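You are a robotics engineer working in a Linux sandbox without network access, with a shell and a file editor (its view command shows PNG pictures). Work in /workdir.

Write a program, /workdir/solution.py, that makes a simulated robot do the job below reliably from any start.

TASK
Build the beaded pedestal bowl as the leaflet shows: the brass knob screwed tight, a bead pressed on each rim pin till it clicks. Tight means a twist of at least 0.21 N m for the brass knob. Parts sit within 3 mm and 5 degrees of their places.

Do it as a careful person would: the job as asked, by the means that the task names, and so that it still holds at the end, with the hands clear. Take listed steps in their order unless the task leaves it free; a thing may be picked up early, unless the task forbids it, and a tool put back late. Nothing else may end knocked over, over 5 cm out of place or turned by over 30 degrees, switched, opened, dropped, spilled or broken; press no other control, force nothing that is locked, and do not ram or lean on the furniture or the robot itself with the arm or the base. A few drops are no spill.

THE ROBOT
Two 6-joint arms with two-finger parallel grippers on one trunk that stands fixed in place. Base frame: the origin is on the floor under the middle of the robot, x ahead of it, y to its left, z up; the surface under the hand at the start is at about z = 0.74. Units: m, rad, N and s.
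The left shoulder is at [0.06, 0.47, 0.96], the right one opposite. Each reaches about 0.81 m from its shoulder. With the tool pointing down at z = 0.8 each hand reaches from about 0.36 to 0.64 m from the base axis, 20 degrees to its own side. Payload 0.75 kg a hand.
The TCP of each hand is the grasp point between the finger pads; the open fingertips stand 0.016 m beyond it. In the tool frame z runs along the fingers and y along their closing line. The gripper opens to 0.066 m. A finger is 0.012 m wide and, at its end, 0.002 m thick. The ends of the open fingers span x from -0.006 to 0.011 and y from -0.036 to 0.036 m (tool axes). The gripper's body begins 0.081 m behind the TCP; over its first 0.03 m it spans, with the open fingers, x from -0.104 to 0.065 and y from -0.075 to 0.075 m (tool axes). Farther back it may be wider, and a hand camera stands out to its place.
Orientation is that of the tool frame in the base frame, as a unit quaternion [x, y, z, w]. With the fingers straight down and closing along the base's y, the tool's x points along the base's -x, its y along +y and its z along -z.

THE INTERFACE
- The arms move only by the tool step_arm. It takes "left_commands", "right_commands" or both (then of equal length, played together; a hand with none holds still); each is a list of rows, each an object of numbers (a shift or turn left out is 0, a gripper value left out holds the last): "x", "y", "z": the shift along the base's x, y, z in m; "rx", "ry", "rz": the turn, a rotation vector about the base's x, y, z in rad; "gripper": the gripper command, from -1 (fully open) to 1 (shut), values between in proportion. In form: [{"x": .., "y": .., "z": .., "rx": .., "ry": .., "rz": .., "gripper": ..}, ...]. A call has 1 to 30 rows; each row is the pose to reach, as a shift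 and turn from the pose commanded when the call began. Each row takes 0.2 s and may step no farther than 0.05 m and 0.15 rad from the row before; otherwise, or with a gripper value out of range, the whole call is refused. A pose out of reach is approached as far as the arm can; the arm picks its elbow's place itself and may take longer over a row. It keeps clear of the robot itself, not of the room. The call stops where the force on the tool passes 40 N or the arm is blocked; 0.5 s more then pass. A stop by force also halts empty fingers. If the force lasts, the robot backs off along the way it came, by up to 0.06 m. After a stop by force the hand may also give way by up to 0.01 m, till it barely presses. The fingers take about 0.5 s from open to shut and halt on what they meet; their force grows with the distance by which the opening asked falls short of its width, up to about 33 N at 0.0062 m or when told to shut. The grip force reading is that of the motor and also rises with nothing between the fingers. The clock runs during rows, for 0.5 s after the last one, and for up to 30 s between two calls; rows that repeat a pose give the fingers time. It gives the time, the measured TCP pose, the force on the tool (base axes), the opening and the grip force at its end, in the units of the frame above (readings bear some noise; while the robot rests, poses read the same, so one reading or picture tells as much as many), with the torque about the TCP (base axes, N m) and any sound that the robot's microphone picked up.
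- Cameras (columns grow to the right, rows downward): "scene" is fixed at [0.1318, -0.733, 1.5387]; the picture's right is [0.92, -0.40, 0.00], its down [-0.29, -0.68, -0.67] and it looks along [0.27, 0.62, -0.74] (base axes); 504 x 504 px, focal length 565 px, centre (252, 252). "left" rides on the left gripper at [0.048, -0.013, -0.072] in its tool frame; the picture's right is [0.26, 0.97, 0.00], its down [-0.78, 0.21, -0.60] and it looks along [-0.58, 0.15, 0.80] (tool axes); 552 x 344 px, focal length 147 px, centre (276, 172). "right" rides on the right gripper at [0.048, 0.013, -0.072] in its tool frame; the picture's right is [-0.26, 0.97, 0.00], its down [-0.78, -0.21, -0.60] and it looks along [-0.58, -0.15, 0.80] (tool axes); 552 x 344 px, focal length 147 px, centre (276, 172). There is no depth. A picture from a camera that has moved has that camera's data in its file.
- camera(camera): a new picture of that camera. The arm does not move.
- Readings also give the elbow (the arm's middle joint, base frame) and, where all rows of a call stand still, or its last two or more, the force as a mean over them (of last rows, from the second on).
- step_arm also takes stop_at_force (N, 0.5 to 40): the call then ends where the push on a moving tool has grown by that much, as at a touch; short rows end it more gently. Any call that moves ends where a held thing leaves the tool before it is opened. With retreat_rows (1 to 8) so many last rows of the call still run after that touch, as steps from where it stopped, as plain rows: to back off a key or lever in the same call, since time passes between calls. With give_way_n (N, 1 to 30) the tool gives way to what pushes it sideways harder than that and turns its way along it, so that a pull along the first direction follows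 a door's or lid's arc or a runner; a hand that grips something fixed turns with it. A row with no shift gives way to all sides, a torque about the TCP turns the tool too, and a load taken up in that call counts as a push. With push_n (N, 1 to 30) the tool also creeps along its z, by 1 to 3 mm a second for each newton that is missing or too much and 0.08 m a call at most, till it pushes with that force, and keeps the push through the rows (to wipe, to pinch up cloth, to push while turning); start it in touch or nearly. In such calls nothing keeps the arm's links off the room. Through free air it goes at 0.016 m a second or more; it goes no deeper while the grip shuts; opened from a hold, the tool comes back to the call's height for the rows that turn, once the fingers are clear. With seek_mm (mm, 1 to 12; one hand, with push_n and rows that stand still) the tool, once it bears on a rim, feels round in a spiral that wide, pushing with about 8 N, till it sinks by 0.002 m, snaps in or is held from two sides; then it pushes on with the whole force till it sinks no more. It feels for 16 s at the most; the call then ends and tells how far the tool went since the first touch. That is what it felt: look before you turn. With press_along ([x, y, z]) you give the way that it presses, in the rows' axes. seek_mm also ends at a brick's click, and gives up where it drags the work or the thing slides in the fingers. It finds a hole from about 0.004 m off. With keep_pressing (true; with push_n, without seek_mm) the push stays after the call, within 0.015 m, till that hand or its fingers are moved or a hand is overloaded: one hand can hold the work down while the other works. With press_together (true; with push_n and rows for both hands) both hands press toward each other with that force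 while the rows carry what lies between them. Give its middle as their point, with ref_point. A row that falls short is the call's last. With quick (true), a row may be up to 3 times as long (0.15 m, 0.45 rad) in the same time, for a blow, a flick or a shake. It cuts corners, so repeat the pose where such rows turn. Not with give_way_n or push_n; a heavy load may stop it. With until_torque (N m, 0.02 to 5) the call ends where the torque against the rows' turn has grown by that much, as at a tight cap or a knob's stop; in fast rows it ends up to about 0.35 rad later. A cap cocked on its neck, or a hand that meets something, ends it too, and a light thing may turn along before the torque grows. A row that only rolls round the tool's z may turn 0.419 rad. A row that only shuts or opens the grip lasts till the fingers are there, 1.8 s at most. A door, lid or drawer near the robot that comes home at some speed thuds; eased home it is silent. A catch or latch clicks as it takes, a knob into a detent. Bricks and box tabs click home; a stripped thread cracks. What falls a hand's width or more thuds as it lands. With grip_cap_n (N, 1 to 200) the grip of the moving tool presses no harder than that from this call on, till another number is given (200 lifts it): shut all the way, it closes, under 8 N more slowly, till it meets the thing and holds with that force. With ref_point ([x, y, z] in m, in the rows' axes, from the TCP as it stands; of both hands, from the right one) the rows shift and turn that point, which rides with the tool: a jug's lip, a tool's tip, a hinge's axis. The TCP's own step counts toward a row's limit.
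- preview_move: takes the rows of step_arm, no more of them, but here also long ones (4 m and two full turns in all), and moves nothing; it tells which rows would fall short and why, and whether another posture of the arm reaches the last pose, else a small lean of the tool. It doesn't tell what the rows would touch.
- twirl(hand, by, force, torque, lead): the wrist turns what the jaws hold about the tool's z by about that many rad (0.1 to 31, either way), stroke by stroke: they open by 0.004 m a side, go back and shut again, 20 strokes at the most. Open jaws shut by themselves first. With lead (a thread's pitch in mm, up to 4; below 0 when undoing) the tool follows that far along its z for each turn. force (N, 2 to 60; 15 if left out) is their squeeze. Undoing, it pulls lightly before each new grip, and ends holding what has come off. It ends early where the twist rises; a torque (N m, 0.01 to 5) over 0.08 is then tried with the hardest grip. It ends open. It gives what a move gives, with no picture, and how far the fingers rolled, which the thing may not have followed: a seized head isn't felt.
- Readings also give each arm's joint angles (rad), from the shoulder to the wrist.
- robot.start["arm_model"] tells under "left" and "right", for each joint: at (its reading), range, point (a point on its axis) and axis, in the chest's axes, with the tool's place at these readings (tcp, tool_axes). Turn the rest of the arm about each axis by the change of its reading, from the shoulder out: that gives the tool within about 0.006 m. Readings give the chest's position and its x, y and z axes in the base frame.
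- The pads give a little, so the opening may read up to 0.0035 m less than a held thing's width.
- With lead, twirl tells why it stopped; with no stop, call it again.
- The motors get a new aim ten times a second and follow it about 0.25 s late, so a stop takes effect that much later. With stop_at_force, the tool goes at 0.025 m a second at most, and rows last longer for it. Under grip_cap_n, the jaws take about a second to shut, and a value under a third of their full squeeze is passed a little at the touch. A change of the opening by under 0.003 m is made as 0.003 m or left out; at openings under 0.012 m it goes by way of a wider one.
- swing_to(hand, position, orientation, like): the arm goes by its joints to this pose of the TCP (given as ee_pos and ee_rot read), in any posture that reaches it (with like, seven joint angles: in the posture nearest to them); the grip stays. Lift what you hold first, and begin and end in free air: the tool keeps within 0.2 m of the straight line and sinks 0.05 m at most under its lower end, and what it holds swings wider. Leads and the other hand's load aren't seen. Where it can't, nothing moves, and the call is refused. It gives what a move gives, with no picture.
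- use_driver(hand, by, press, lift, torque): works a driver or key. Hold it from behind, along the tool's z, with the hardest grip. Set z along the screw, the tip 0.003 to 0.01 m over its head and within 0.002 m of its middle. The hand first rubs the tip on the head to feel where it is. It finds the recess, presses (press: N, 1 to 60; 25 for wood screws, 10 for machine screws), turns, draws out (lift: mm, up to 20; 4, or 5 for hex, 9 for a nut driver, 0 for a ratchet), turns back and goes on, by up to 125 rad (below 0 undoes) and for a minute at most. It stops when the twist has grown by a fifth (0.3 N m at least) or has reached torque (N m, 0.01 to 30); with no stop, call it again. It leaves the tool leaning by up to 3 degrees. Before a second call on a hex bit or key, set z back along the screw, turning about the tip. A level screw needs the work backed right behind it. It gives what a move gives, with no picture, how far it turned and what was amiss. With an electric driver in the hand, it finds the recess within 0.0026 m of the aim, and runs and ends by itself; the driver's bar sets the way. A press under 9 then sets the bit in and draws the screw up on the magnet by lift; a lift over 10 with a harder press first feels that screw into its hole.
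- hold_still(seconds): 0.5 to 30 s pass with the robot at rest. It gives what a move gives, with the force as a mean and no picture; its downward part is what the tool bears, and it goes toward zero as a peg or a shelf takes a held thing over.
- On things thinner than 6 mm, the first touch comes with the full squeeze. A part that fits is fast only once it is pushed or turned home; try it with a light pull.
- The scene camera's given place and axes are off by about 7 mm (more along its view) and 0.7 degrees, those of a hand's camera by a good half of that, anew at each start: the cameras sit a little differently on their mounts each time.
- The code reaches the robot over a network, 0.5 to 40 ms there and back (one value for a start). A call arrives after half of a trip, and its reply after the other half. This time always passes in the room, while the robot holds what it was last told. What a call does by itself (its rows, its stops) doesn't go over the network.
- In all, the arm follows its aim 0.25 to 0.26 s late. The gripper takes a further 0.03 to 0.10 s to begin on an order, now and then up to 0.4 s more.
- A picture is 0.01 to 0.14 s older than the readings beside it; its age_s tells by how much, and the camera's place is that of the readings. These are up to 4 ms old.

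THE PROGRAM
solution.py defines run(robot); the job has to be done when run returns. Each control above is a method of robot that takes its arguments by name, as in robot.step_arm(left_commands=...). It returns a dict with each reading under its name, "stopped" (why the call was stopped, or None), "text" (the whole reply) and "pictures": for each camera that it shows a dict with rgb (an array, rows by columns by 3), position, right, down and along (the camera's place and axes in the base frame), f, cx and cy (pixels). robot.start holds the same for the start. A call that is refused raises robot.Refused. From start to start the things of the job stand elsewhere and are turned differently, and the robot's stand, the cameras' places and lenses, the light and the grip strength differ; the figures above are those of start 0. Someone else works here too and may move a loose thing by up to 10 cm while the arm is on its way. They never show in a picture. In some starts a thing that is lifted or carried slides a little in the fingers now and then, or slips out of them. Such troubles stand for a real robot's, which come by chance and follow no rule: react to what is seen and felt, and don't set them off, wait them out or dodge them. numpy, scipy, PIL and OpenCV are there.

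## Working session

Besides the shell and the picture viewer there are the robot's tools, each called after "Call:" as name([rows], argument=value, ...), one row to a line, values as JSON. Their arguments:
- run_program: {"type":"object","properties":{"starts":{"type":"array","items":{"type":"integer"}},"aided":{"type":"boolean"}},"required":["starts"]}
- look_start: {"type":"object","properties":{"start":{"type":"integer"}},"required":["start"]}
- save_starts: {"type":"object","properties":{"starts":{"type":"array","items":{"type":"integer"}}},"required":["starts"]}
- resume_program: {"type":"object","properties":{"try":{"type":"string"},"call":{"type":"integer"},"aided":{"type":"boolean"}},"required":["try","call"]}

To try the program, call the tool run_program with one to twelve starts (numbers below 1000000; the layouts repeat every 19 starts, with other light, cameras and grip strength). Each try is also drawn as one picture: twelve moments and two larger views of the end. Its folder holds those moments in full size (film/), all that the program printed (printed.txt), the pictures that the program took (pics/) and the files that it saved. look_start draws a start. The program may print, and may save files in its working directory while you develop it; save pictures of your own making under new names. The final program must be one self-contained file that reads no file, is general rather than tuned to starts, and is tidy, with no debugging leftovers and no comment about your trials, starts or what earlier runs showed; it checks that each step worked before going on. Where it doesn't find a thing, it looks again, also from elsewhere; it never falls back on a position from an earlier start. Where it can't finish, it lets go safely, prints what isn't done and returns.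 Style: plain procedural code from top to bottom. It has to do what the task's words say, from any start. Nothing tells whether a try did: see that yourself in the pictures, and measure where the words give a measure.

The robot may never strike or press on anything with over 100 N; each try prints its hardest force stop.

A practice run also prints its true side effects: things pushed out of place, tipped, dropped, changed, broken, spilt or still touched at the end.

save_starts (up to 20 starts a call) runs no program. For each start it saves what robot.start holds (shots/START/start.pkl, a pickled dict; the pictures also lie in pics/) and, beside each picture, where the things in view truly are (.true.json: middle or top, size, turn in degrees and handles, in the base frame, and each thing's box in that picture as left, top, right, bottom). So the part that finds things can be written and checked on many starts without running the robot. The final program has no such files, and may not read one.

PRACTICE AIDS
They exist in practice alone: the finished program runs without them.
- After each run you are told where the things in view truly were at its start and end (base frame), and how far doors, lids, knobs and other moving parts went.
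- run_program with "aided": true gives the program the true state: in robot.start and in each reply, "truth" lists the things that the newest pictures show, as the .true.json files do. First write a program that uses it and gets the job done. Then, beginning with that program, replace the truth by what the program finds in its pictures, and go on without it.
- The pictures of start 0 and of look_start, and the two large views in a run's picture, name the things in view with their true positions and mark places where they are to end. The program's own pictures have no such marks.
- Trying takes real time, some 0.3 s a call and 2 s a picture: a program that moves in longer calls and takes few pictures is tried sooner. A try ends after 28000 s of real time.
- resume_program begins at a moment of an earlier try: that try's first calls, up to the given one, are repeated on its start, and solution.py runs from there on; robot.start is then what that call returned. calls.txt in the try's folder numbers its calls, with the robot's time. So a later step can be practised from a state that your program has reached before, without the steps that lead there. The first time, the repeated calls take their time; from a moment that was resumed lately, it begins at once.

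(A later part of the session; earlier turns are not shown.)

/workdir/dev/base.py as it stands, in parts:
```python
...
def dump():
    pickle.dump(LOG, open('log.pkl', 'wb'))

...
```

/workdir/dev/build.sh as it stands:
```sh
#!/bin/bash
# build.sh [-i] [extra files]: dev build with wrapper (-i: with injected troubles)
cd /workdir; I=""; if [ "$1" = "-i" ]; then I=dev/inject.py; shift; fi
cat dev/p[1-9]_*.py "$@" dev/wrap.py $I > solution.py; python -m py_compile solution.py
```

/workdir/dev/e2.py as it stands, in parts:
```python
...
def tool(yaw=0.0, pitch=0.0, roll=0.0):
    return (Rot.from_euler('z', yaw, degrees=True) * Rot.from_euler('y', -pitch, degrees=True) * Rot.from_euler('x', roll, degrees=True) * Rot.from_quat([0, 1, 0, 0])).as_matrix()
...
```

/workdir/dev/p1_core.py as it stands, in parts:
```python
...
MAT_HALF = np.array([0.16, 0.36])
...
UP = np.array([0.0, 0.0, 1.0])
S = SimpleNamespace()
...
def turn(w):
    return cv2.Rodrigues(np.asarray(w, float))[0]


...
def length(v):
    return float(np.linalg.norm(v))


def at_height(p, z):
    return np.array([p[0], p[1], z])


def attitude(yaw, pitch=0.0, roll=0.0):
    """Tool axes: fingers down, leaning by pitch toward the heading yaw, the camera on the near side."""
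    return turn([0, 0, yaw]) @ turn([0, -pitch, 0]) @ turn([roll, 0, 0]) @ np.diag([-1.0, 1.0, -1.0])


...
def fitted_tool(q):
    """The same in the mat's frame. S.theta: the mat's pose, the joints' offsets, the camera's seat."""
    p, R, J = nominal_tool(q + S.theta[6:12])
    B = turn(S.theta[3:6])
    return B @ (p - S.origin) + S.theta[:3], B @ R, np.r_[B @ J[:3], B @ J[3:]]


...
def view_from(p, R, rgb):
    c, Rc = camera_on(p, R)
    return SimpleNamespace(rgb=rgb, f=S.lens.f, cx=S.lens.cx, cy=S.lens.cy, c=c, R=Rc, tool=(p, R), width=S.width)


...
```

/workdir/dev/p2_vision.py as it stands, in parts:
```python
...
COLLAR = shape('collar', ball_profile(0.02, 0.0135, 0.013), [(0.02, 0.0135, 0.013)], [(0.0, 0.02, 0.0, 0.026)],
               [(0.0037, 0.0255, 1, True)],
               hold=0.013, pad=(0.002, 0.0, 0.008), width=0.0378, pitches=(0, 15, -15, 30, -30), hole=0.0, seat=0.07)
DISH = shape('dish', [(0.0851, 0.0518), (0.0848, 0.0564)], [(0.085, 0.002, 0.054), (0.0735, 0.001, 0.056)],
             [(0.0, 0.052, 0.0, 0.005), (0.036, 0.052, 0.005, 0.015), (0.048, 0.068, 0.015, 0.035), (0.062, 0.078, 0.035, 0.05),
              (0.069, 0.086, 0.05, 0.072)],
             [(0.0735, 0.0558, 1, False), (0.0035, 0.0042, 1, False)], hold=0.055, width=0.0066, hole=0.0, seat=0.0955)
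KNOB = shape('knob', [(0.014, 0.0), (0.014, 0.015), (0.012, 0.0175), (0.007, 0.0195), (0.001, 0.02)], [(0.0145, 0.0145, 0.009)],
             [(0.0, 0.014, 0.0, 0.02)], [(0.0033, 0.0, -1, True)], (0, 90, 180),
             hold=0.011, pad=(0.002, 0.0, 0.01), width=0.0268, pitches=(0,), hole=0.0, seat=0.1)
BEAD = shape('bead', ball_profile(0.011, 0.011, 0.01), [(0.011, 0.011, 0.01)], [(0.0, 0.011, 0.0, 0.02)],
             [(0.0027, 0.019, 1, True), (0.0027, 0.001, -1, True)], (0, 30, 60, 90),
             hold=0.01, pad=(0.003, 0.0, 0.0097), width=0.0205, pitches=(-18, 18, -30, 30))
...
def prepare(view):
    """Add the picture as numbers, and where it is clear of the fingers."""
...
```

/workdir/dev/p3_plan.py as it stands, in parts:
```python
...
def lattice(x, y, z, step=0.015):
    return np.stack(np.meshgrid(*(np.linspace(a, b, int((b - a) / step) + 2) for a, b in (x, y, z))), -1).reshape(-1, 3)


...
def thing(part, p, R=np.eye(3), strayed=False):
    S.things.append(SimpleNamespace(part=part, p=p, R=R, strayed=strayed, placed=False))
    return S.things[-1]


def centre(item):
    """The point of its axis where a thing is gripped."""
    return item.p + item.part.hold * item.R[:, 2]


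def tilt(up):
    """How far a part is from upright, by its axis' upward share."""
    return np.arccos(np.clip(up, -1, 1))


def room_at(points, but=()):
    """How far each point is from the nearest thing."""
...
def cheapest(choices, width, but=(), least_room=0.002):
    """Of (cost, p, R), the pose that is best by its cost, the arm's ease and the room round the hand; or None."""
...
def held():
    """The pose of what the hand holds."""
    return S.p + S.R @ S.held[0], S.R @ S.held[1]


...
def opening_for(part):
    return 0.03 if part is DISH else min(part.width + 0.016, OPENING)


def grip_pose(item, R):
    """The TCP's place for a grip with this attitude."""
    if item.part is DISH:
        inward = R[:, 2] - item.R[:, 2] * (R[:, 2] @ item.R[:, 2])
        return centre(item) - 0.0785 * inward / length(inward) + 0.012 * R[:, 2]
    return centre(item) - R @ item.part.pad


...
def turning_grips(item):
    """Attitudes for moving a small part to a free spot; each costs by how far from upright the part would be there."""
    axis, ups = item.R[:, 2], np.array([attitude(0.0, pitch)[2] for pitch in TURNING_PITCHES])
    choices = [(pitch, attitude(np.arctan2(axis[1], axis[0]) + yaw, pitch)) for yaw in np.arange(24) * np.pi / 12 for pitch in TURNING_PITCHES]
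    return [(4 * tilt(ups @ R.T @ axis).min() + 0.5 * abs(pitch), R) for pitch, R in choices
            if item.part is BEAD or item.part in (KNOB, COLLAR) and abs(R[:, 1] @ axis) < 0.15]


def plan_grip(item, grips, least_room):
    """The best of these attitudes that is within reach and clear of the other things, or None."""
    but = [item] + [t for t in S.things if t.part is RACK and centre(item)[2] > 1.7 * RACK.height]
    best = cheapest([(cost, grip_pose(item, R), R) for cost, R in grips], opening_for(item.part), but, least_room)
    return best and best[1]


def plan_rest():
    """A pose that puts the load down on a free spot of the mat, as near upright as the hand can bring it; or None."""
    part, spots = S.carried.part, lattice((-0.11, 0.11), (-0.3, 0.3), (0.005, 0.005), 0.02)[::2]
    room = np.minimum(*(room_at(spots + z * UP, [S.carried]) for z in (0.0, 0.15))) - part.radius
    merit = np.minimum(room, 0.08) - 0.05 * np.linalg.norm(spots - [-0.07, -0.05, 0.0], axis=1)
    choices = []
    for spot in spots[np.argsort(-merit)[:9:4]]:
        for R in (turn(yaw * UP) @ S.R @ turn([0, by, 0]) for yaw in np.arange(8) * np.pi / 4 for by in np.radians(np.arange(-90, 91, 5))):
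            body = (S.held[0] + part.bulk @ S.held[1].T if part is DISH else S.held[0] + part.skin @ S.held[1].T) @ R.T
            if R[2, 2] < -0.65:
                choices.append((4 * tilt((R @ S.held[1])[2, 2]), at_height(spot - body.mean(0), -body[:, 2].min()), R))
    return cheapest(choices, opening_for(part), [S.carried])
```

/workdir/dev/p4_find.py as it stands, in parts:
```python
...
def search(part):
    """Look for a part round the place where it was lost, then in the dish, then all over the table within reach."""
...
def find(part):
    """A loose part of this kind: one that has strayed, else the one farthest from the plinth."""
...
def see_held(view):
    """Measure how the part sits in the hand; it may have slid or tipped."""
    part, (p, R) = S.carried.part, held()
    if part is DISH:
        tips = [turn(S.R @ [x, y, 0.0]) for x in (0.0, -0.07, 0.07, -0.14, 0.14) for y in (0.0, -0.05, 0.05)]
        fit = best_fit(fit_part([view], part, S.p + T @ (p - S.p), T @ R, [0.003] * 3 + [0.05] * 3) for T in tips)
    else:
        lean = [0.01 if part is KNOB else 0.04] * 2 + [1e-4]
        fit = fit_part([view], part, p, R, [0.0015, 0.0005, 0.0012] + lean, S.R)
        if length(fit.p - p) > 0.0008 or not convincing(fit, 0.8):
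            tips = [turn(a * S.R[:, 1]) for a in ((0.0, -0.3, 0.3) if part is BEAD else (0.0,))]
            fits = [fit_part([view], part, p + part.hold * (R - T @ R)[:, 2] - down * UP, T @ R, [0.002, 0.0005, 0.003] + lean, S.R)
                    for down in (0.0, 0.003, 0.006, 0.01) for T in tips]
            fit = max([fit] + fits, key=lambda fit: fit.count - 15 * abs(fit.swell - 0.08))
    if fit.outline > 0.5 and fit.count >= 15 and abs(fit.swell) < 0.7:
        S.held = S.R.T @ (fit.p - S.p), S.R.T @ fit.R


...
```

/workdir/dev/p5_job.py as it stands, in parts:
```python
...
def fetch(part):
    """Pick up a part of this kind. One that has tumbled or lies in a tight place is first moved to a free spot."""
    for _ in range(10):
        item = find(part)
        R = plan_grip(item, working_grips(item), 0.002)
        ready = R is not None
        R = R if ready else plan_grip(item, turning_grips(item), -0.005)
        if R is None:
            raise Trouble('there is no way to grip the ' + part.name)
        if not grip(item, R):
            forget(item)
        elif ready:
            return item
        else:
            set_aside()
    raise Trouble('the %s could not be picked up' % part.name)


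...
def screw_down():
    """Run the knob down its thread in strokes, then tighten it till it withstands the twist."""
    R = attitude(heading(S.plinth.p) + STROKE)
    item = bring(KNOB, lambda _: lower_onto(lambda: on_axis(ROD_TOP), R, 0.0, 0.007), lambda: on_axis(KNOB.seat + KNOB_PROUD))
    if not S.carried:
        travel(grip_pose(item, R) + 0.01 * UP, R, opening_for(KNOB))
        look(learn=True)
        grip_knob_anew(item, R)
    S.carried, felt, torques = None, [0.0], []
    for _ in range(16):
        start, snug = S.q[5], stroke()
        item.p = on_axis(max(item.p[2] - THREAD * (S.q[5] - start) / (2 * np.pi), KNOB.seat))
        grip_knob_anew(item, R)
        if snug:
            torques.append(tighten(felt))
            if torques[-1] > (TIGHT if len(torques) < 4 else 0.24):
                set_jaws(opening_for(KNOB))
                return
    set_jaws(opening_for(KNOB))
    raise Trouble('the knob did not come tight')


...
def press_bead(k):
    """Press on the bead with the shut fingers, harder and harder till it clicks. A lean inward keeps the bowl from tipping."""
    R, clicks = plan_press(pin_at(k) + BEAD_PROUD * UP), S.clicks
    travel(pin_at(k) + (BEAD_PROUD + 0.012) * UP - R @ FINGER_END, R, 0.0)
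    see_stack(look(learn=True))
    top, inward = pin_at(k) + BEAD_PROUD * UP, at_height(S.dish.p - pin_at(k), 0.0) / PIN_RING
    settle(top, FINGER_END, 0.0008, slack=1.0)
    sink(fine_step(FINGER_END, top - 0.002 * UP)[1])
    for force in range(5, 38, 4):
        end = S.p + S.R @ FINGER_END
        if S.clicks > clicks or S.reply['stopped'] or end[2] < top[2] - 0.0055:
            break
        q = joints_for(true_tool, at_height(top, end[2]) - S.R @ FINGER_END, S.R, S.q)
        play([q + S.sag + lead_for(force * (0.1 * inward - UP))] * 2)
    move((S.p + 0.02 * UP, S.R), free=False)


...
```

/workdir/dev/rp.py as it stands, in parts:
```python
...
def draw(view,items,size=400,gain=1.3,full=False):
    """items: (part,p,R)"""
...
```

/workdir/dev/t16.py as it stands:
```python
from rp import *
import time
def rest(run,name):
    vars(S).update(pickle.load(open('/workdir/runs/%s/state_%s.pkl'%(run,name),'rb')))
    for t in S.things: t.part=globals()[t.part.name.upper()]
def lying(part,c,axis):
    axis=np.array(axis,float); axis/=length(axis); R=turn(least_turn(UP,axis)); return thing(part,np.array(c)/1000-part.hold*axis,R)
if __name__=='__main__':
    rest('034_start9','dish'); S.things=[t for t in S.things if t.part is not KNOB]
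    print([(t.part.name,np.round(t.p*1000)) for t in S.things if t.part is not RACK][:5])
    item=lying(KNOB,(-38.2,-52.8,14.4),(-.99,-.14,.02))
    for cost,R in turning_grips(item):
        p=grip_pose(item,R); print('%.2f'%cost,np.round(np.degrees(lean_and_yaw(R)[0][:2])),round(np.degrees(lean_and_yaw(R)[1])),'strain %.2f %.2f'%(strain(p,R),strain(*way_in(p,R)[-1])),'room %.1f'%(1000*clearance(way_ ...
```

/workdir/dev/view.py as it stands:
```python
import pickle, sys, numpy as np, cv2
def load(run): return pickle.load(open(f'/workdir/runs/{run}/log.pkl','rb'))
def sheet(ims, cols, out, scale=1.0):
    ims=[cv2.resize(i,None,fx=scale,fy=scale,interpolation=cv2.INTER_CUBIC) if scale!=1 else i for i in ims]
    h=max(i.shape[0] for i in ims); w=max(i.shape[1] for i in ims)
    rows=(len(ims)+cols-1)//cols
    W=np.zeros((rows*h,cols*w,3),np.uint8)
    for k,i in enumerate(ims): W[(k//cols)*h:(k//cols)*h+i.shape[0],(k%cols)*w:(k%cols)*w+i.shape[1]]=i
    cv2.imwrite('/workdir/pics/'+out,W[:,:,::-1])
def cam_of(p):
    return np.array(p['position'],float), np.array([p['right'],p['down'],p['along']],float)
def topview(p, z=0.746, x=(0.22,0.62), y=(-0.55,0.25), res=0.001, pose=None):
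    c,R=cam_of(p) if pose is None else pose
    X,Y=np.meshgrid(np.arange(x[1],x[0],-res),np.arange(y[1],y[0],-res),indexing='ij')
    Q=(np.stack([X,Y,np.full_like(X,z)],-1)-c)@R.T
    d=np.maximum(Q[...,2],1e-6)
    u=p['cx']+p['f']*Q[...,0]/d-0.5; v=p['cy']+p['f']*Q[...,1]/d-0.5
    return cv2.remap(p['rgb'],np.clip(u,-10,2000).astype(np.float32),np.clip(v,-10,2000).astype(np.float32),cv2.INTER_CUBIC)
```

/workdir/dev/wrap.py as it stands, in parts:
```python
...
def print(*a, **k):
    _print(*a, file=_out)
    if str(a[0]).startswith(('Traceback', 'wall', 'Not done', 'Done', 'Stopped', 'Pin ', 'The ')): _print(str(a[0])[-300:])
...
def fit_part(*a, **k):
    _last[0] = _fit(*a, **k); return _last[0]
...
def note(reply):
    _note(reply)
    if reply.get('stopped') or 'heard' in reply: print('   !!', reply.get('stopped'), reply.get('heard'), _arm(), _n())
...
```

View /workdir/pics/a.png

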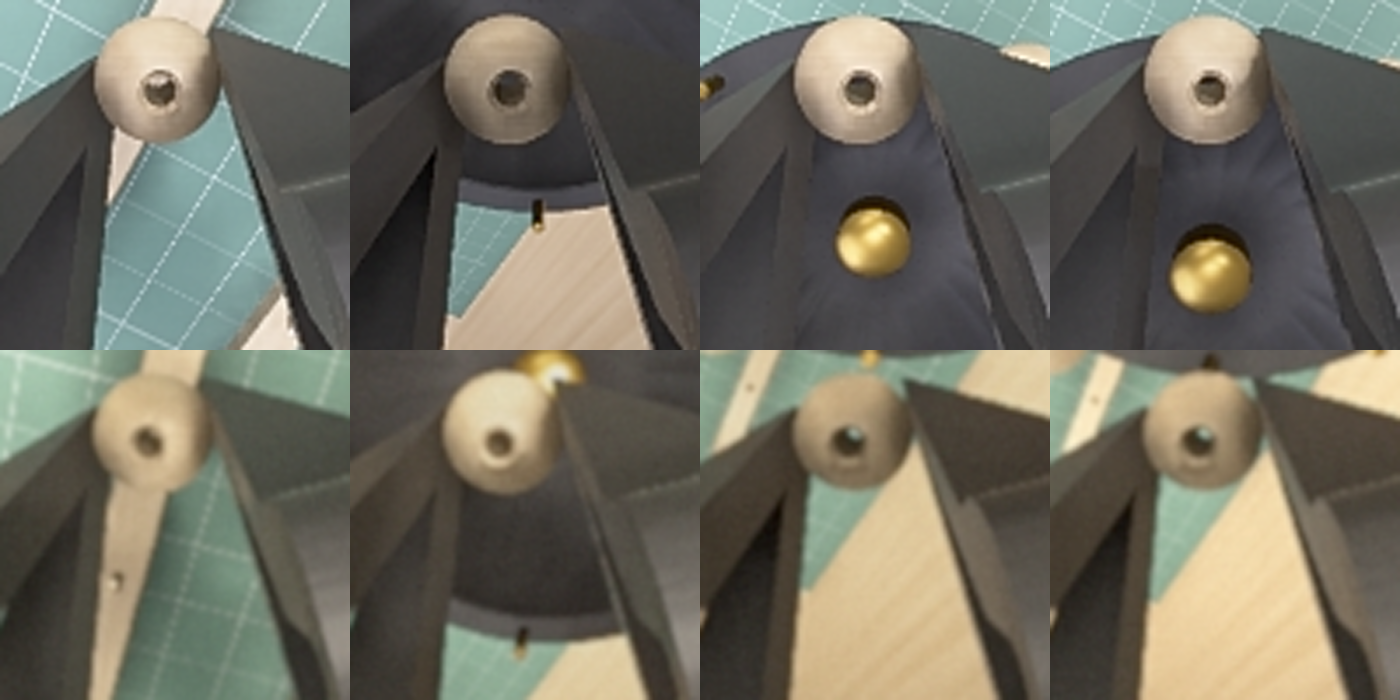

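```bash
cd /workdir/dev; cat t3.py | head -20; cat > t21.py <<'E'
from rp import *
import re
from PIL import Image
def held_views(run):
    """views at see_held calls with a bead, from the saved calibration"""
    st=pickle.load(open('/workdir/runs/%s/state_bead11.pkl'%run,'rb')); vars(S).update(st); L=load(run); out=[]; part=None; n=0
    for l in open('/workdir/runs/%s/trace.txt'%run):
        if l.startswith('plan_grip'): part=l.split()[1]; n+=1
        if l.startswith('see_held'):
            i=int(l.split('#')[-1]); r=L[i]['reply']; j=i-1
            while L[j]['call']=='camera': j-=1
            note(L[j]['reply']); S.bend=np.zeros(6); p,R,_=fitted_tool(S.q)
            v=prepare(view_from(p,R,r['pictures']['right']['rgb'])); v.part=part; v.n=n; v.i=i
            v.was=np.array([float(x) for x in re.search(r'held \[(.*?)\]',l).group(1).split()])/1000; out.append(v)
    return out
if __name__=='__main__':
  ims=[]
  for run,idx in (('038_start25',(485,488,492)),('038_start22',(528,531,535))):
    V={v.i:v for v in held_views(run)}; print(run,S.lens.f,S.theta[12:15]*1000)
    for i in idx:
        v=V[i]; p,R=v.tool; Rb=R@turn([0,np.radians(-18),0])@np.diag([-1,1,-1.]); Rb=Rb if Rb[2,2]>0.95 else R@turn([0,np.radians(18),0])@np.diag([-1,1,-1.])
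        p0=p+R@BEAD.pad-0.01*Rb[:,2]; print(i,'was',v.was*1000,'nominal',R.T@(p0-p)*1000,'up',Rb[:,2])
        for down in (0,0.003,0.006,0.01,0.014):
            f=fit_part([v],BEAD,p0-down*UP,Rb,[0.002,0.0005,0.003,0.04,0.04,1e-4],R)
            print('   ',down,R.T@(f.p-p)*1000,'sw %.2f out %.2f ring %.2f n %d'%(f.swell,f.outline,f.ring,f.count),f.doubt[:3]*1000)
        ims.append(draw(v,[(BEAD,p0,Rb)],300))
  sheet(ims,3,'a.png')
E
python t21.py
```

```text
from rp import *
import os
def cached(run,upto):
    f='/tmp/v_%s.pkl'%run
    if os.path.exists(f): 
        V,st=pickle.load(open(f,'rb')); vars(S).update(st); return V
    global load
    import rp, view
    L=view.load(run)[:upto]; old=rp.load; rp.load=lambda r: L
    V=views_of(run); rp.load=old
    pickle.dump((V,{k:v for k,v in vars(S).items() if k!='robot'}),open(f,'wb')); return V
CASES={'033_start1':(200,(122,130),(-.100,-.048,0)),'033_start2':(200,(139,149),None),'033_start5':(200,(134,142),(-.071,-.043,0)),'033_start9':(300,(284,289),(.043,.008,.1))}
if __name__=='__main__':
    for run,(u,(a,b),p) in CASES.items():
        V=cached(run,u); print(run,[k for k in V if a-12<=k<=b])
038_start25 147.1 [-1.46  2.97  4.09]
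485 was [-0.1 -1.  29.5] nominal [-0.09 -0.   19.21] up [-0.01 -0.    1.  ]
    0 [ 0.39 -0.03 19.23] sw 0.04 out 0.96 ring 0.94 n 39 [0.33 0.38 1.36]
    0.003 [-0.04 -0.13 20.14] sw 0.15 out 0.96 ring 0.94 n 39 [0.33 0.38 1.38]
    0.006 [-0.49 -0.24 20.99] sw 0.30 out 0.96 ring 0.88 n 38 [0.34 0.38 1.41]
    0.01 [-1.2  -0.36 22.47] sw 0.51 out 1.00 ring 0.81 n 38 [0.35 0.38 1.46]
    0.014 [-1.96 -0.49 23.98] sw 0.72 out 0.96 ring 0.75 n 36 [0.36 0.39 1.51]
488 was [-1.6 -0.9 22.9] nominal [-0.09  0.   19.21] up [-0.19  0.22  0.96]
    0 [ 0.28 -0.06 19.1 ] sw 0.10 out 1.00 ring 0.94 n 40 [0.43 0.6  1.23]
    0.003 [-0.04 -0.09 19.74] sw 0.19 out 1.00 ring 0.88 n 39 [0.44 0.61 1.25]
    0.006 [-0.38 -0.12 20.48] sw 0.28 out 1.00 ring 0.88 n 39 [0.45 0.61 1.27]
    0.01 [-1.34 -0.14 24.51] sw -0.02 out 0.56 ring 0.88 n 28 [0.5  0.65 1.7 ]
    0.014 [ 0.18  0.57 33.96] sw 0.23 out 0.28 ring 0.25 n 15 [0.56 0.76 1.65]
492 was [-0.5 -1.3 20.7] nominal [-0.09  0.   19.21] up [-0.05 -0.11  0.99]
    0 [ 0.06 -0.09 19.74] sw 0.14 out 1.00 ring 1.00 n 41 [0.35 0.3  1.39]
    0.003 [-0.51 -0.4  20.99] sw 0.30 out 1.00 ring 1.00 n 41 [0.36 0.3  1.4 ]
    0.006 [-1.11 -0.7  22.03] sw 0.49 out 1.00 ring 1.00 n 41 [0.36 0.3  1.41]
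    0.01 [-1.89 -1.08 23.78] sw 0.69 out 1.00 ring 1.00 n 41 [0.36 0.3  1.44]
    0.014 [-2.75 -1.48 25.35] sw 0.92 out 1.00 ring 1.00 n 41 [0.37 0.3  1.47]
038_start22 147.1 [-0.57  3.36 -1.72]
528 was [-2.1 -0.6 25.2] nominal [-0.09 -0.   19.21] up [-0.01  0.    1.  ]
    0 [-0.65 -0.17 21.85] sw -0.23 out 0.84 ring 1.00 n 37 [0.36 0.42 1.59]
    0.003 [-1.08 -0.28 23.04] sw -0.15 out 0.88 ring 1.00 n 39 [0.35 0.42 1.56]
    0.006 [-1.53 -0.37 24.16] sw -0.05 out 0.92 ring 1.00 n 40 [0.35 0.41 1.57]
    0.01 [-2.16 -0.52 25.56] sw 0.09 out 0.92 ring 1.00 n 40 [0.36 0.41 1.58]
    0.014 [-3.94  0.14 36.31] sw -0.23 out 0.42 ring 0.00 n 14 [0.41 0.52 1.9 ]
531 was [-1.5 -1.1 34.2] nominal [-0.09 -0.   19.21] up [-0.    0.04  1.  ]
    0 [-0.23 -0.05 19.75] sw 0.17 out 1.00 ring 0.88 n 37 [0.35 0.45 1.51]
    0.003 [-0.75 -0.1  20.67] sw 0.32 out 1.00 ring 1.00 n 39 [0.35 0.45 1.51]
    0.006 [-1.29 -0.15 21.71] sw 0.46 out 0.96 ring 1.00 n 38 [0.35 0.45 1.52]
    0.01 [-1.99 -0.22 23.12] sw 0.63 out 0.96 ring 1.00 n 38 [0.36 0.45 1.54]
    0.014 [-4.21 -0.59 32.67] sw -0.77 out 0.84 ring 0.19 n 29 [0.4  0.5  1.76]
535 was [-1.8 -1.2 34.6] nominal [ 6.09 -0.   19.21] up [ 0.26 -0.16  0.95]
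    0 [ 6.15  0.12 19.8 ] sw -0.03 out 1.00 ring 0.09 n 25 [0.43 0.79 1.37]
    0.003 [ 5.89  0.19 20.28] sw 0.04 out 1.00 ring 0.08 n 25 [0.44 0.79 1.38]
    0.006 [ 3.45 -0.29 29.73] sw -1.04 out 0.90 ring 0.44 n 34 [0.45 0.8  1.48]
    0.01 [ 4.48  0.6  29.04] sw -0.32 out 0.45 ring 0.50 n 22 [0.47 0.9  1.52]
    0.014 [ 3.83  1.39 33.38] sw -0.26 out 0.44 ring 0.33 n 18 [0.5  0.85 1.63]
```

View /workdir/pics/a.png

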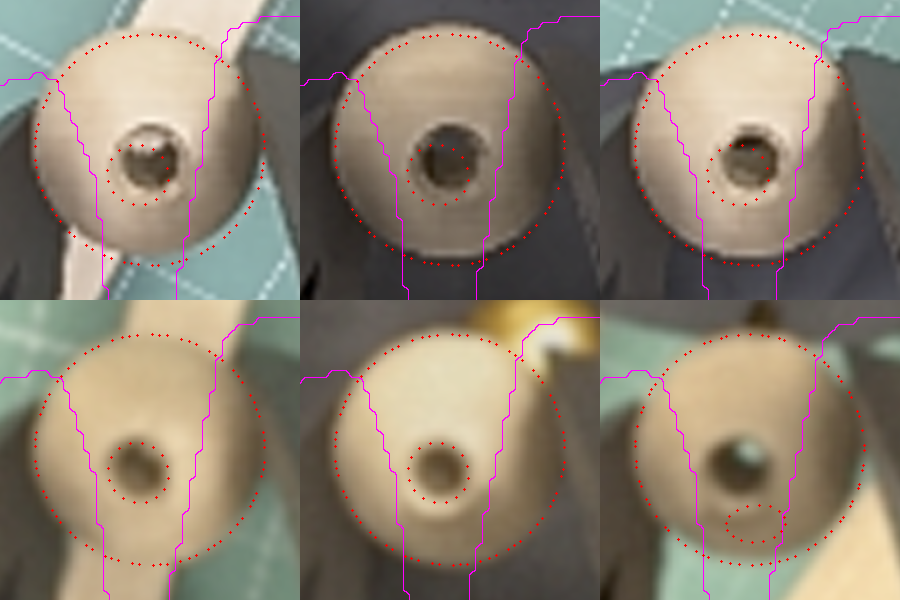

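```bash
cd /workdir/dev; cat > t22.py <<'E'
from t21 import *
import os
runs=['038_start%d'%s for s in range(18,30)]
if not os.path.exists('/tmp/hv.pkl'):
    D={}
    for run in runs:
        V=[v for v in held_views(run) if v.part=='bead']
        for v in V: del v.image, v.clear
        D[run]=V
    pickle.dump(D,open('/tmp/hv.pkl','wb'))
D=pickle.load(open('/tmp/hv.pkl','rb'))
def seqs():
    for run,V in D.items():
        for n in sorted({v.n for v in V}):
            s=[v for v in V if v.n==n]
            if len(s)>=3: yield run,s
if __name__=='__main__':
  for run in runs:
    rows=[]
    for r,s in seqs():
        if r!=run: continue
        R0=s[0].tool[1]; h=(np.array(BEAD.pad)-0.01*R0[2],R0.T); z=[]
        for v in s:
            v=prepare(SimpleNamespace(**vars(v))); v.clear[2:-2,2:-2]=1; p,R=v.tool
            f=fit_part([v],BEAD,p+R@h[0],R@h[1],[0.002,0.0005,0.003,0.04,0.04,1e-4],R)
            c=R.T@(f.p+0.01*f.R[:,2]-p); z.append((*c*1000,f.swell,f.outline,f.ring,v.was[2]*1000-9.5))
        rows+=z
        z=np.array(z)
        if np.ptp(z[:,2])>2 or np.ptp(z[:,6])>2 or z[:,4].min()<0.6: print('   ',s[0].i,'z',z[:,2],'x',z[:,0],'was',z[:,6],'out',z[:,4])
    A=np.array(rows); print(run,'mean',A.mean(0),'sd',A.std(0))
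E
python t22.py
```

```text
038_start18 mean [ 2.62 -0.01 10.03  0.09  0.88  0.99  9.71] sd [0.28 0.09 0.48 0.07 0.06 0.03 0.55]
    521 z [10.2   9.68 10.19 10.63] x [3.12 3.38 3.18 2.96] was [10.2  9.9 10.3 14.6] out [0.96 0.88 0.85 0.85]
038_start19 mean [ 2.77  0.01 10.07  0.03  0.9   0.95 10.07] sd [0.57 0.09 0.61 0.1  0.04 0.08 0.9 ]
038_start20 mean [ 2.46 -0.09 10.22  0.09  0.87  1.   10.2 ] sd [0.3  0.11 0.52 0.06 0.06 0.   0.61]
    507 z [10.19 10.58 12.31 12.56] x [3.37 3.1  2.33 2.17] was [10.6 10.6 13.2 13.4] out [0.94 0.88 0.93 0.94]
038_start21 mean [ 2.92 -0.08  9.92  0.06  0.89  0.95  9.77] sd [0.38 0.14 0.8  0.11 0.04 0.08 1.07]
    434 z [10.79 10.48 10.83 10.7 ] x [2.61 2.64 2.41 2.43] was [14.8 12.5 12.6 12.3] out [0.78 0.89 0.88 0.88]
    528 z [10.33 10.35 10.35 10.31] x [2.74 2.76 2.85 2.98] was [15.7 24.7 24.6 25.1] out [0.85 0.86 0.92 0.9 ]
038_start22 mean [ 2.74 -0.12 10.37  0.12  0.88  0.93 11.52] sd [0.41 0.09 0.63 0.09 0.04 0.1  3.45]
038_start23 mean [ 2.75 -0.08  9.62  0.09  0.88  0.99  9.63] sd [0.38 0.15 0.72 0.1  0.04 0.04 0.92]
038_start24 mean [ 2.44 -0.07 10.17  0.14  0.88  0.98 10.2 ] sd [0.22 0.09 0.62 0.07 0.06 0.05 0.75]
    485 z [9.61 9.56 9.69 9.57] x [4.08 3.99 3.94 3.94] was [20.  13.4 11.5 11.2] out [0.94 0.96 0.93 0.94]
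038_start25 mean [ 2.67 -0.09  9.63  0.06  0.92  0.96 10.11] sd [0.63 0.11 1.13 0.09 0.04 0.12 2.  ]
038_start26 mean [ 3.12 -0.01  9.76  0.15  0.9   0.97  9.56] sd [0.49 0.08 0.64 0.1  0.06 0.07 0.8 ]
038_start27 mean [ 2.73 -0.03  9.89  0.07  0.89  0.99  9.71] sd [0.31 0.07 0.66 0.08 0.04 0.03 0.78]
038_start28 mean [ 2.97 -0.12  9.72  0.06  0.92  0.97  9.73] sd [0.3  0.07 0.62 0.07 0.04 0.06 0.75]
038_start29 mean [2.73 0.07 9.92 0.12 0.92 0.94 9.63] sd [0.38 0.06 0.65 0.09 0.04 0.09 0.74]
```

```bash
cd /workdir/dev; python - <<'E'
def sub(f,*pairs):
    s=open(f).read()
    for a,b in pairs:
        assert s.count(a)==1,(f,a,s.count(a)); s=s.replace(a,b)
    open(f,'w').write(s)
sub('p4_find.py',
('''    part, (p, R) = S.carried.part, held()
    if part is DISH:
''','''    part, (p, R) = S.carried.part, held()
    if part in UNMASK:   # it is seen whole between the fingers
        view = SimpleNamespace(**{**vars(view), 'clear': np.ones_like(view.clear)})
    if part is DISH:
'''))
E
cat > t23.py <<'E'
from t21 import *
import os
runs=['038_start%d'%s for s in range(18,30)]
if not os.path.exists('/tmp/hv2.pkl'):
    D={}
    for run in runs:
        V=[v for v in held_views(run) if v.part in('knob','collar')]
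        for v in V: del v.image, v.clear
        D[run]=V
    pickle.dump(D,open('/tmp/hv2.pkl','wb'))
def go(D,part,show):
    rows=[]
    for run,V in D.items():
        for n in sorted({v.n for v in V if v.part==part.name}):
            s=[v for v in V if v.n==n]
            if len(s)<3: continue
            R0=s[0].tool[1]; S.held=(np.array(part.pad)-part.hold*R0[2],R0.T); S.carried=SimpleNamespace(part=part); z=[]
            for v in s:
                v=prepare(SimpleNamespace(**vars(v))); S.p,S.R=v.tool; see_held(v)
                z.append(1000*(S.held[0]+part.hold*S.held[1][:,2]))
            z=np.array(z); rows.append(np.r_[z[2],np.ptp(z,axis=0)])
            if np.ptp(z[:,2])>show: print('   ',run,s[0].i,'z',z[:,2],'x',z[:,0])
    A=np.array(rows); print(part.name,UNMASK!=(),'mean',A.mean(0),'sd',A.std(0),'max',A.max(0))
D=pickle.load(open('/tmp/hv2.pkl','rb'))
import rp
for part in (KNOB,COLLAR):
    for UNMASK in ((),(part,)): rp.UNMASK=UNMASK; go(D,part,1.0)
D=pickle.load(open('/tmp/hv.pkl','rb')); rp.UNMASK=UNMASK=(BEAD,); go(D,BEAD,1.5)
E
python t23.py
```

```text
    038_start22 104 z [14.1  13.51 13.06 13.06] x [0.19 0.05 0.27 0.35]
knob False mean [ 1.29 -0.03 10.64  0.26  0.19  0.45] sd [0.53 0.09 1.   0.12 0.09 0.29] max [ 2.07  0.09 13.06  0.54  0.4   1.04]
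knob True mean [ 1.33 -0.06 10.62  0.24  0.13  0.37] sd [0.49 0.07 0.9  0.08 0.06 0.24] max [ 2.15  0.06 12.56  0.37  0.23  0.77]
collar False mean [ 1.59 -0.04  9.    0.25  0.1   0.45] sd [0.48 0.09 0.63 0.06 0.04 0.11] max [ 2.48  0.07 10.07  0.38  0.2   0.69]
collar True mean [ 1.57 -0.14  9.04  0.23  0.06  0.39] sd [0.49 0.09 0.63 0.05 0.03 0.11] max [ 2.5  -0.01 10.11  0.33  0.13  0.61]
    038_start21 507 z [10.   10.26 13.27 13.5 ] x [3.46 3.24 1.81 1.66]
    038_start27 443 z [ 9.8  11.07 11.26 11.38] x [2.65 1.96 1.86 1.78]
bead True mean [ 2.64 -0.08 10.09  0.28  0.12  0.41] sd [0.49 0.12 0.81 0.2  0.07 0.36] max [ 4.11  0.18 13.27  1.81  0.42  3.5 ]
```

```bash
cd /workdir/dev; sed -i 's/if part in UNMASK:   # it is seen whole between the fingers/if part.radius < 0.03:   # it is seen whole between the fingers/' p4_find.py
cat > t24.py <<'E'
from t16 import *
rest('038_start22','bead4')
for t in S.things: t.strayed=False
xs=np.arange(-0.11,0.14,0.04); ys=np.arange(-0.3,0.31,0.06)
print('     ',' '.join('%9d'%round(y*1000) for y in ys))
for x in xs[::-1]:
    row=[]
    for y in ys:
        spot=np.array([x,y,0.005]); room=min(room_at(spot[None]+z*UP)[0] for z in (0,0.15))-0.011
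        if room<0.02: row.append('#'); continue
        n=[0,0]
        for yaw in np.arange(8)*np.pi/4:
            for j,pitch in enumerate((-0.7,0.7)):
                R=attitude(yaw,pitch); p=at_height(spot,0.011)-R@BEAD.pad
                n[j]+=cheapest([(0,p,R)],0.036) is not None
        row.append('%d:%d,%d'%(room*1000,*n))
    print('%5d'%round(x*1000),' '.join('%9s'%c for c in row))
E
python t24.py
```

```text
           -300      -240      -180      -120       -60         0        60       120       180       240       300
  130    59:0,2    59:1,1    58:1,3    46:1,1         #         #         #    44:0,0    99:0,0   157:0,0   213:0,0
   90         #         #         #         #         #         #         #    31:0,0    86:0,0   144:0,0   203:0,0
   50         #         #         #         #         #         #         #    20:0,0    80:0,1   140:1,1   200:0,0
   10         #         #         #         #         #         #         #    28:0,0    88:0,0   146:1,1   204:0,0
  -30         #         #         #         #         #         #         #    45:0,0    97:0,0   154:0,1   212:0,0
  -70         #         #         #         #    35:0,2         #    37:0,0    73:0,0   116:0,0   168:0,1   223:0,1
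 -110         #         #         #         #    42:0,1    58:0,1    73:0,0   103:0,0   144:0,0   188:1,1   239:1,1
```

```bash
cd /workdir/dev; python - <<'E'
def sub(f,*pairs):
    s=open(f).read()
    for a,b in pairs:
        assert s.count(a)==1,(f,a,s.count(a)); s=s.replace(a,b)
    open(f,'w').write(s)
s=open('p3_plan.py').read(); i=s.index('def plan_rest')
s=s[:i]+'''def free_spots(item):
    """A few places on the mat, well apart, with room for a thing."""
    spots, out = lattice((-0.11, 0.12), (-0.3, 0.3), (0.005, 0.005), 0.02)[::2], []
    room = np.min([room_at(spots + z * UP, [item]) for z in (0.0, 0.15)] + [MAT_HALF[0] + 0.03 - abs(spots[:, 0])], 0) - item.part.radius
    for i in np.argsort(0.05 * np.linalg.norm(spots - [0.0, -0.1, 0.0], axis=1) - np.minimum(room, 0.05)):
        if room[i] > 0.015 and all(length(spots[i] - other) > 0.1 for other in out):
            out.append(spots[i])
    return out[:4]


def plan_rest():
    """A pose that puts the load down on a free spot, as near upright as the hand can bring it; or None."""
    part, spots, choices = S.carried.part, free_spots(S.carried), []
    for R in (turn(yaw * UP) @ S.R @ turn([0, by, 0]) for yaw in np.arange(12) * np.pi / 6 for by in np.radians(np.arange(-90, 91, 6))):
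        body = (S.held[0] + (part.bulk if part is DISH else part.skin) @ S.held[1].T) @ R.T
        if R[2, 2] < -0.65:
            choices += [(4 * tilt((R @ S.held[1])[2, 2]), at_height(spot - body.mean(0), -body[:, 2].min()), R) for spot in spots]
    return cheapest(choices, opening_for(part), [S.carried])
'''
open('p3_plan.py','w').write(s)
sub('p5_job.py',("    for _ in range(10):\n        item = find(part)","    for _ in range(16):\n        item = find(part)"),
("if S.clicks > clicks or S.reply['stopped'] or end[2] < top[2] - 0.0055:","if S.clicks > clicks or S.reply['right_force'][2] > 32 or S.reply['stopped'] or end[2] < top[2] - 0.0055:"))
E
cat > t25.py <<'E'
from t16 import *
rest('038_start22','bead4'); rng=np.random.default_rng(int(sys.argv[1]))
for t in S.things: t.strayed=False
for trial in range(3):
    a=rng.uniform(0,6.28); item=lying(BEAD,(50,27,111.9),(0.3*np.cos(a),0.3*np.sin(a),-1)); print(np.round(np.array(free_spots(item))[:,:2]*1000).tolist()) if trial==0 else 0; t0=time.time(); out=[]
    for k in range(8):
        if tilt(item.R[2,2])<0.3: break
        R=plan_grip(item,turning_grips(item),-0.005); S.p,S.R=grip_pose(item,R),R; S.held=(R.T@(item.p-S.p),R.T@item.R); S.carried=item
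        S.p,S.R=plan_rest(); item.p,item.R=held(); S.carried=None; out.append('%s %.0f'%(np.round(centre(item)[:2]*1000),np.degrees(tilt(item.R[2,2]))))
    S.things.pop(); print(out,'%.0fs'%(time.time()-t0))
E
(python t25.py 1 > /tmp/1.txt 2>&1 & python t25.py 2 > /tmp/2.txt 2>&1; wait; cat /tmp/1.txt /tmp/2.txt)
python - <<'E'
import sys; sys.path.insert(0,'/workdir/dev')
import re,glob,collections
c=collections.Counter(); worst=[]
for f in glob.glob('/workdir/runs/03[18]_*/trace.txt'):
    T=open(f).read().split('\n')
    for i,l in enumerate(T):
        if 'None snap' in l and T[i-1].startswith('settle'):
            n=int(l.split('#')[-1])-int(T[i-1].split('#')[-1])-1; c[5+4*(n-1)]+=1; worst.append((5+4*(n-1),float(re.search(r', ([-\d.]+)\]',l).group(1))))
print(sorted(c.items())); print(sorted(worst)[-12:])
E
```

```text
[[-91.0, -48.0], [120.0, -165.0], [-91.0, 68.0], [120.0, -281.0]]
['[ 120. -165.] 101', '[-91. -48.] 53', '[ 120. -281.] 1'] 17s
['[ 120. -281.] 103', '[ 120. -281.] 49', '[ 120. -165.] 1'] 11s
['[ 120. -281.] 122', '[ 120. -165.] 68', '[ 120. -165.] 26', '[ 120. -281.] 2'] 17s
[[-91.0, -48.0], [120.0, -165.0], [-91.0, 68.0], [120.0, -281.0]]
['[ 120. -165.] 119', '[-91. -48.] 72', '[ 120. -165.] 15'] 17s
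['[ 120. -165.] 118', '[ 120. -165.] 76', '[ 120. -165.] 40', '[ 120. -165.] 10'] 17s
['[ 120. -281.] 93', '[ 120. -165.] 39', '[ 120. -165.] 9'] 12s
[(5, 7), (9, 40), (13, 80), (17, 59), (21, 39), (25, 3)]
[(21, 25.5), (21, 25.9), (21, 26.0), (21, 26.7), (21, 27.3), (21, 27.5), (21, 28.0), (21, 28.4), (21, 28.6), (25, 23.6), (25, 24.6), (25, 30.5)]
```

```bash
cd /workdir; sed -i "s/S.reply\['right_force'\]\[2\] > 32/S.reply['right_force'][2] > 34/" dev/p5_job.py
cat > dev/plan.txt <<'E'
{30: dict(n=1, drops=[('foot',1,0.5),('knob',1,0.9),('bead',2,0.8)]),
 31: dict(n=1, moves=[('knob',(-0.035,-0.035,0.0))], drops=[('bead',1,0.4)]),
 32: dict(n=1, drops=[('dish',1,0.4),('knob',2,0.6)]),
 33: dict(n=2, drops=[('collar',1,0.6),('bead',1,0.9)]),
 34: dict(n=2, drops=[('knob',1,0.3),('bead',0,0.6)]),
 35: dict(n=2, drops=[('foot',0,0.6),('bead',2,0.5),('bead',3,0.5)]),
 36: dict(n=1, drops=[('collar',2,0.9),('dish',0,0.6),('knob',3,0.5)]),
 37: dict(n=1, drops=[('foot',2,0.8),('knob',0,0.6),('bead',1,0.7)]),
}
E
dev/build.sh -i
```

```text
(no output)
```

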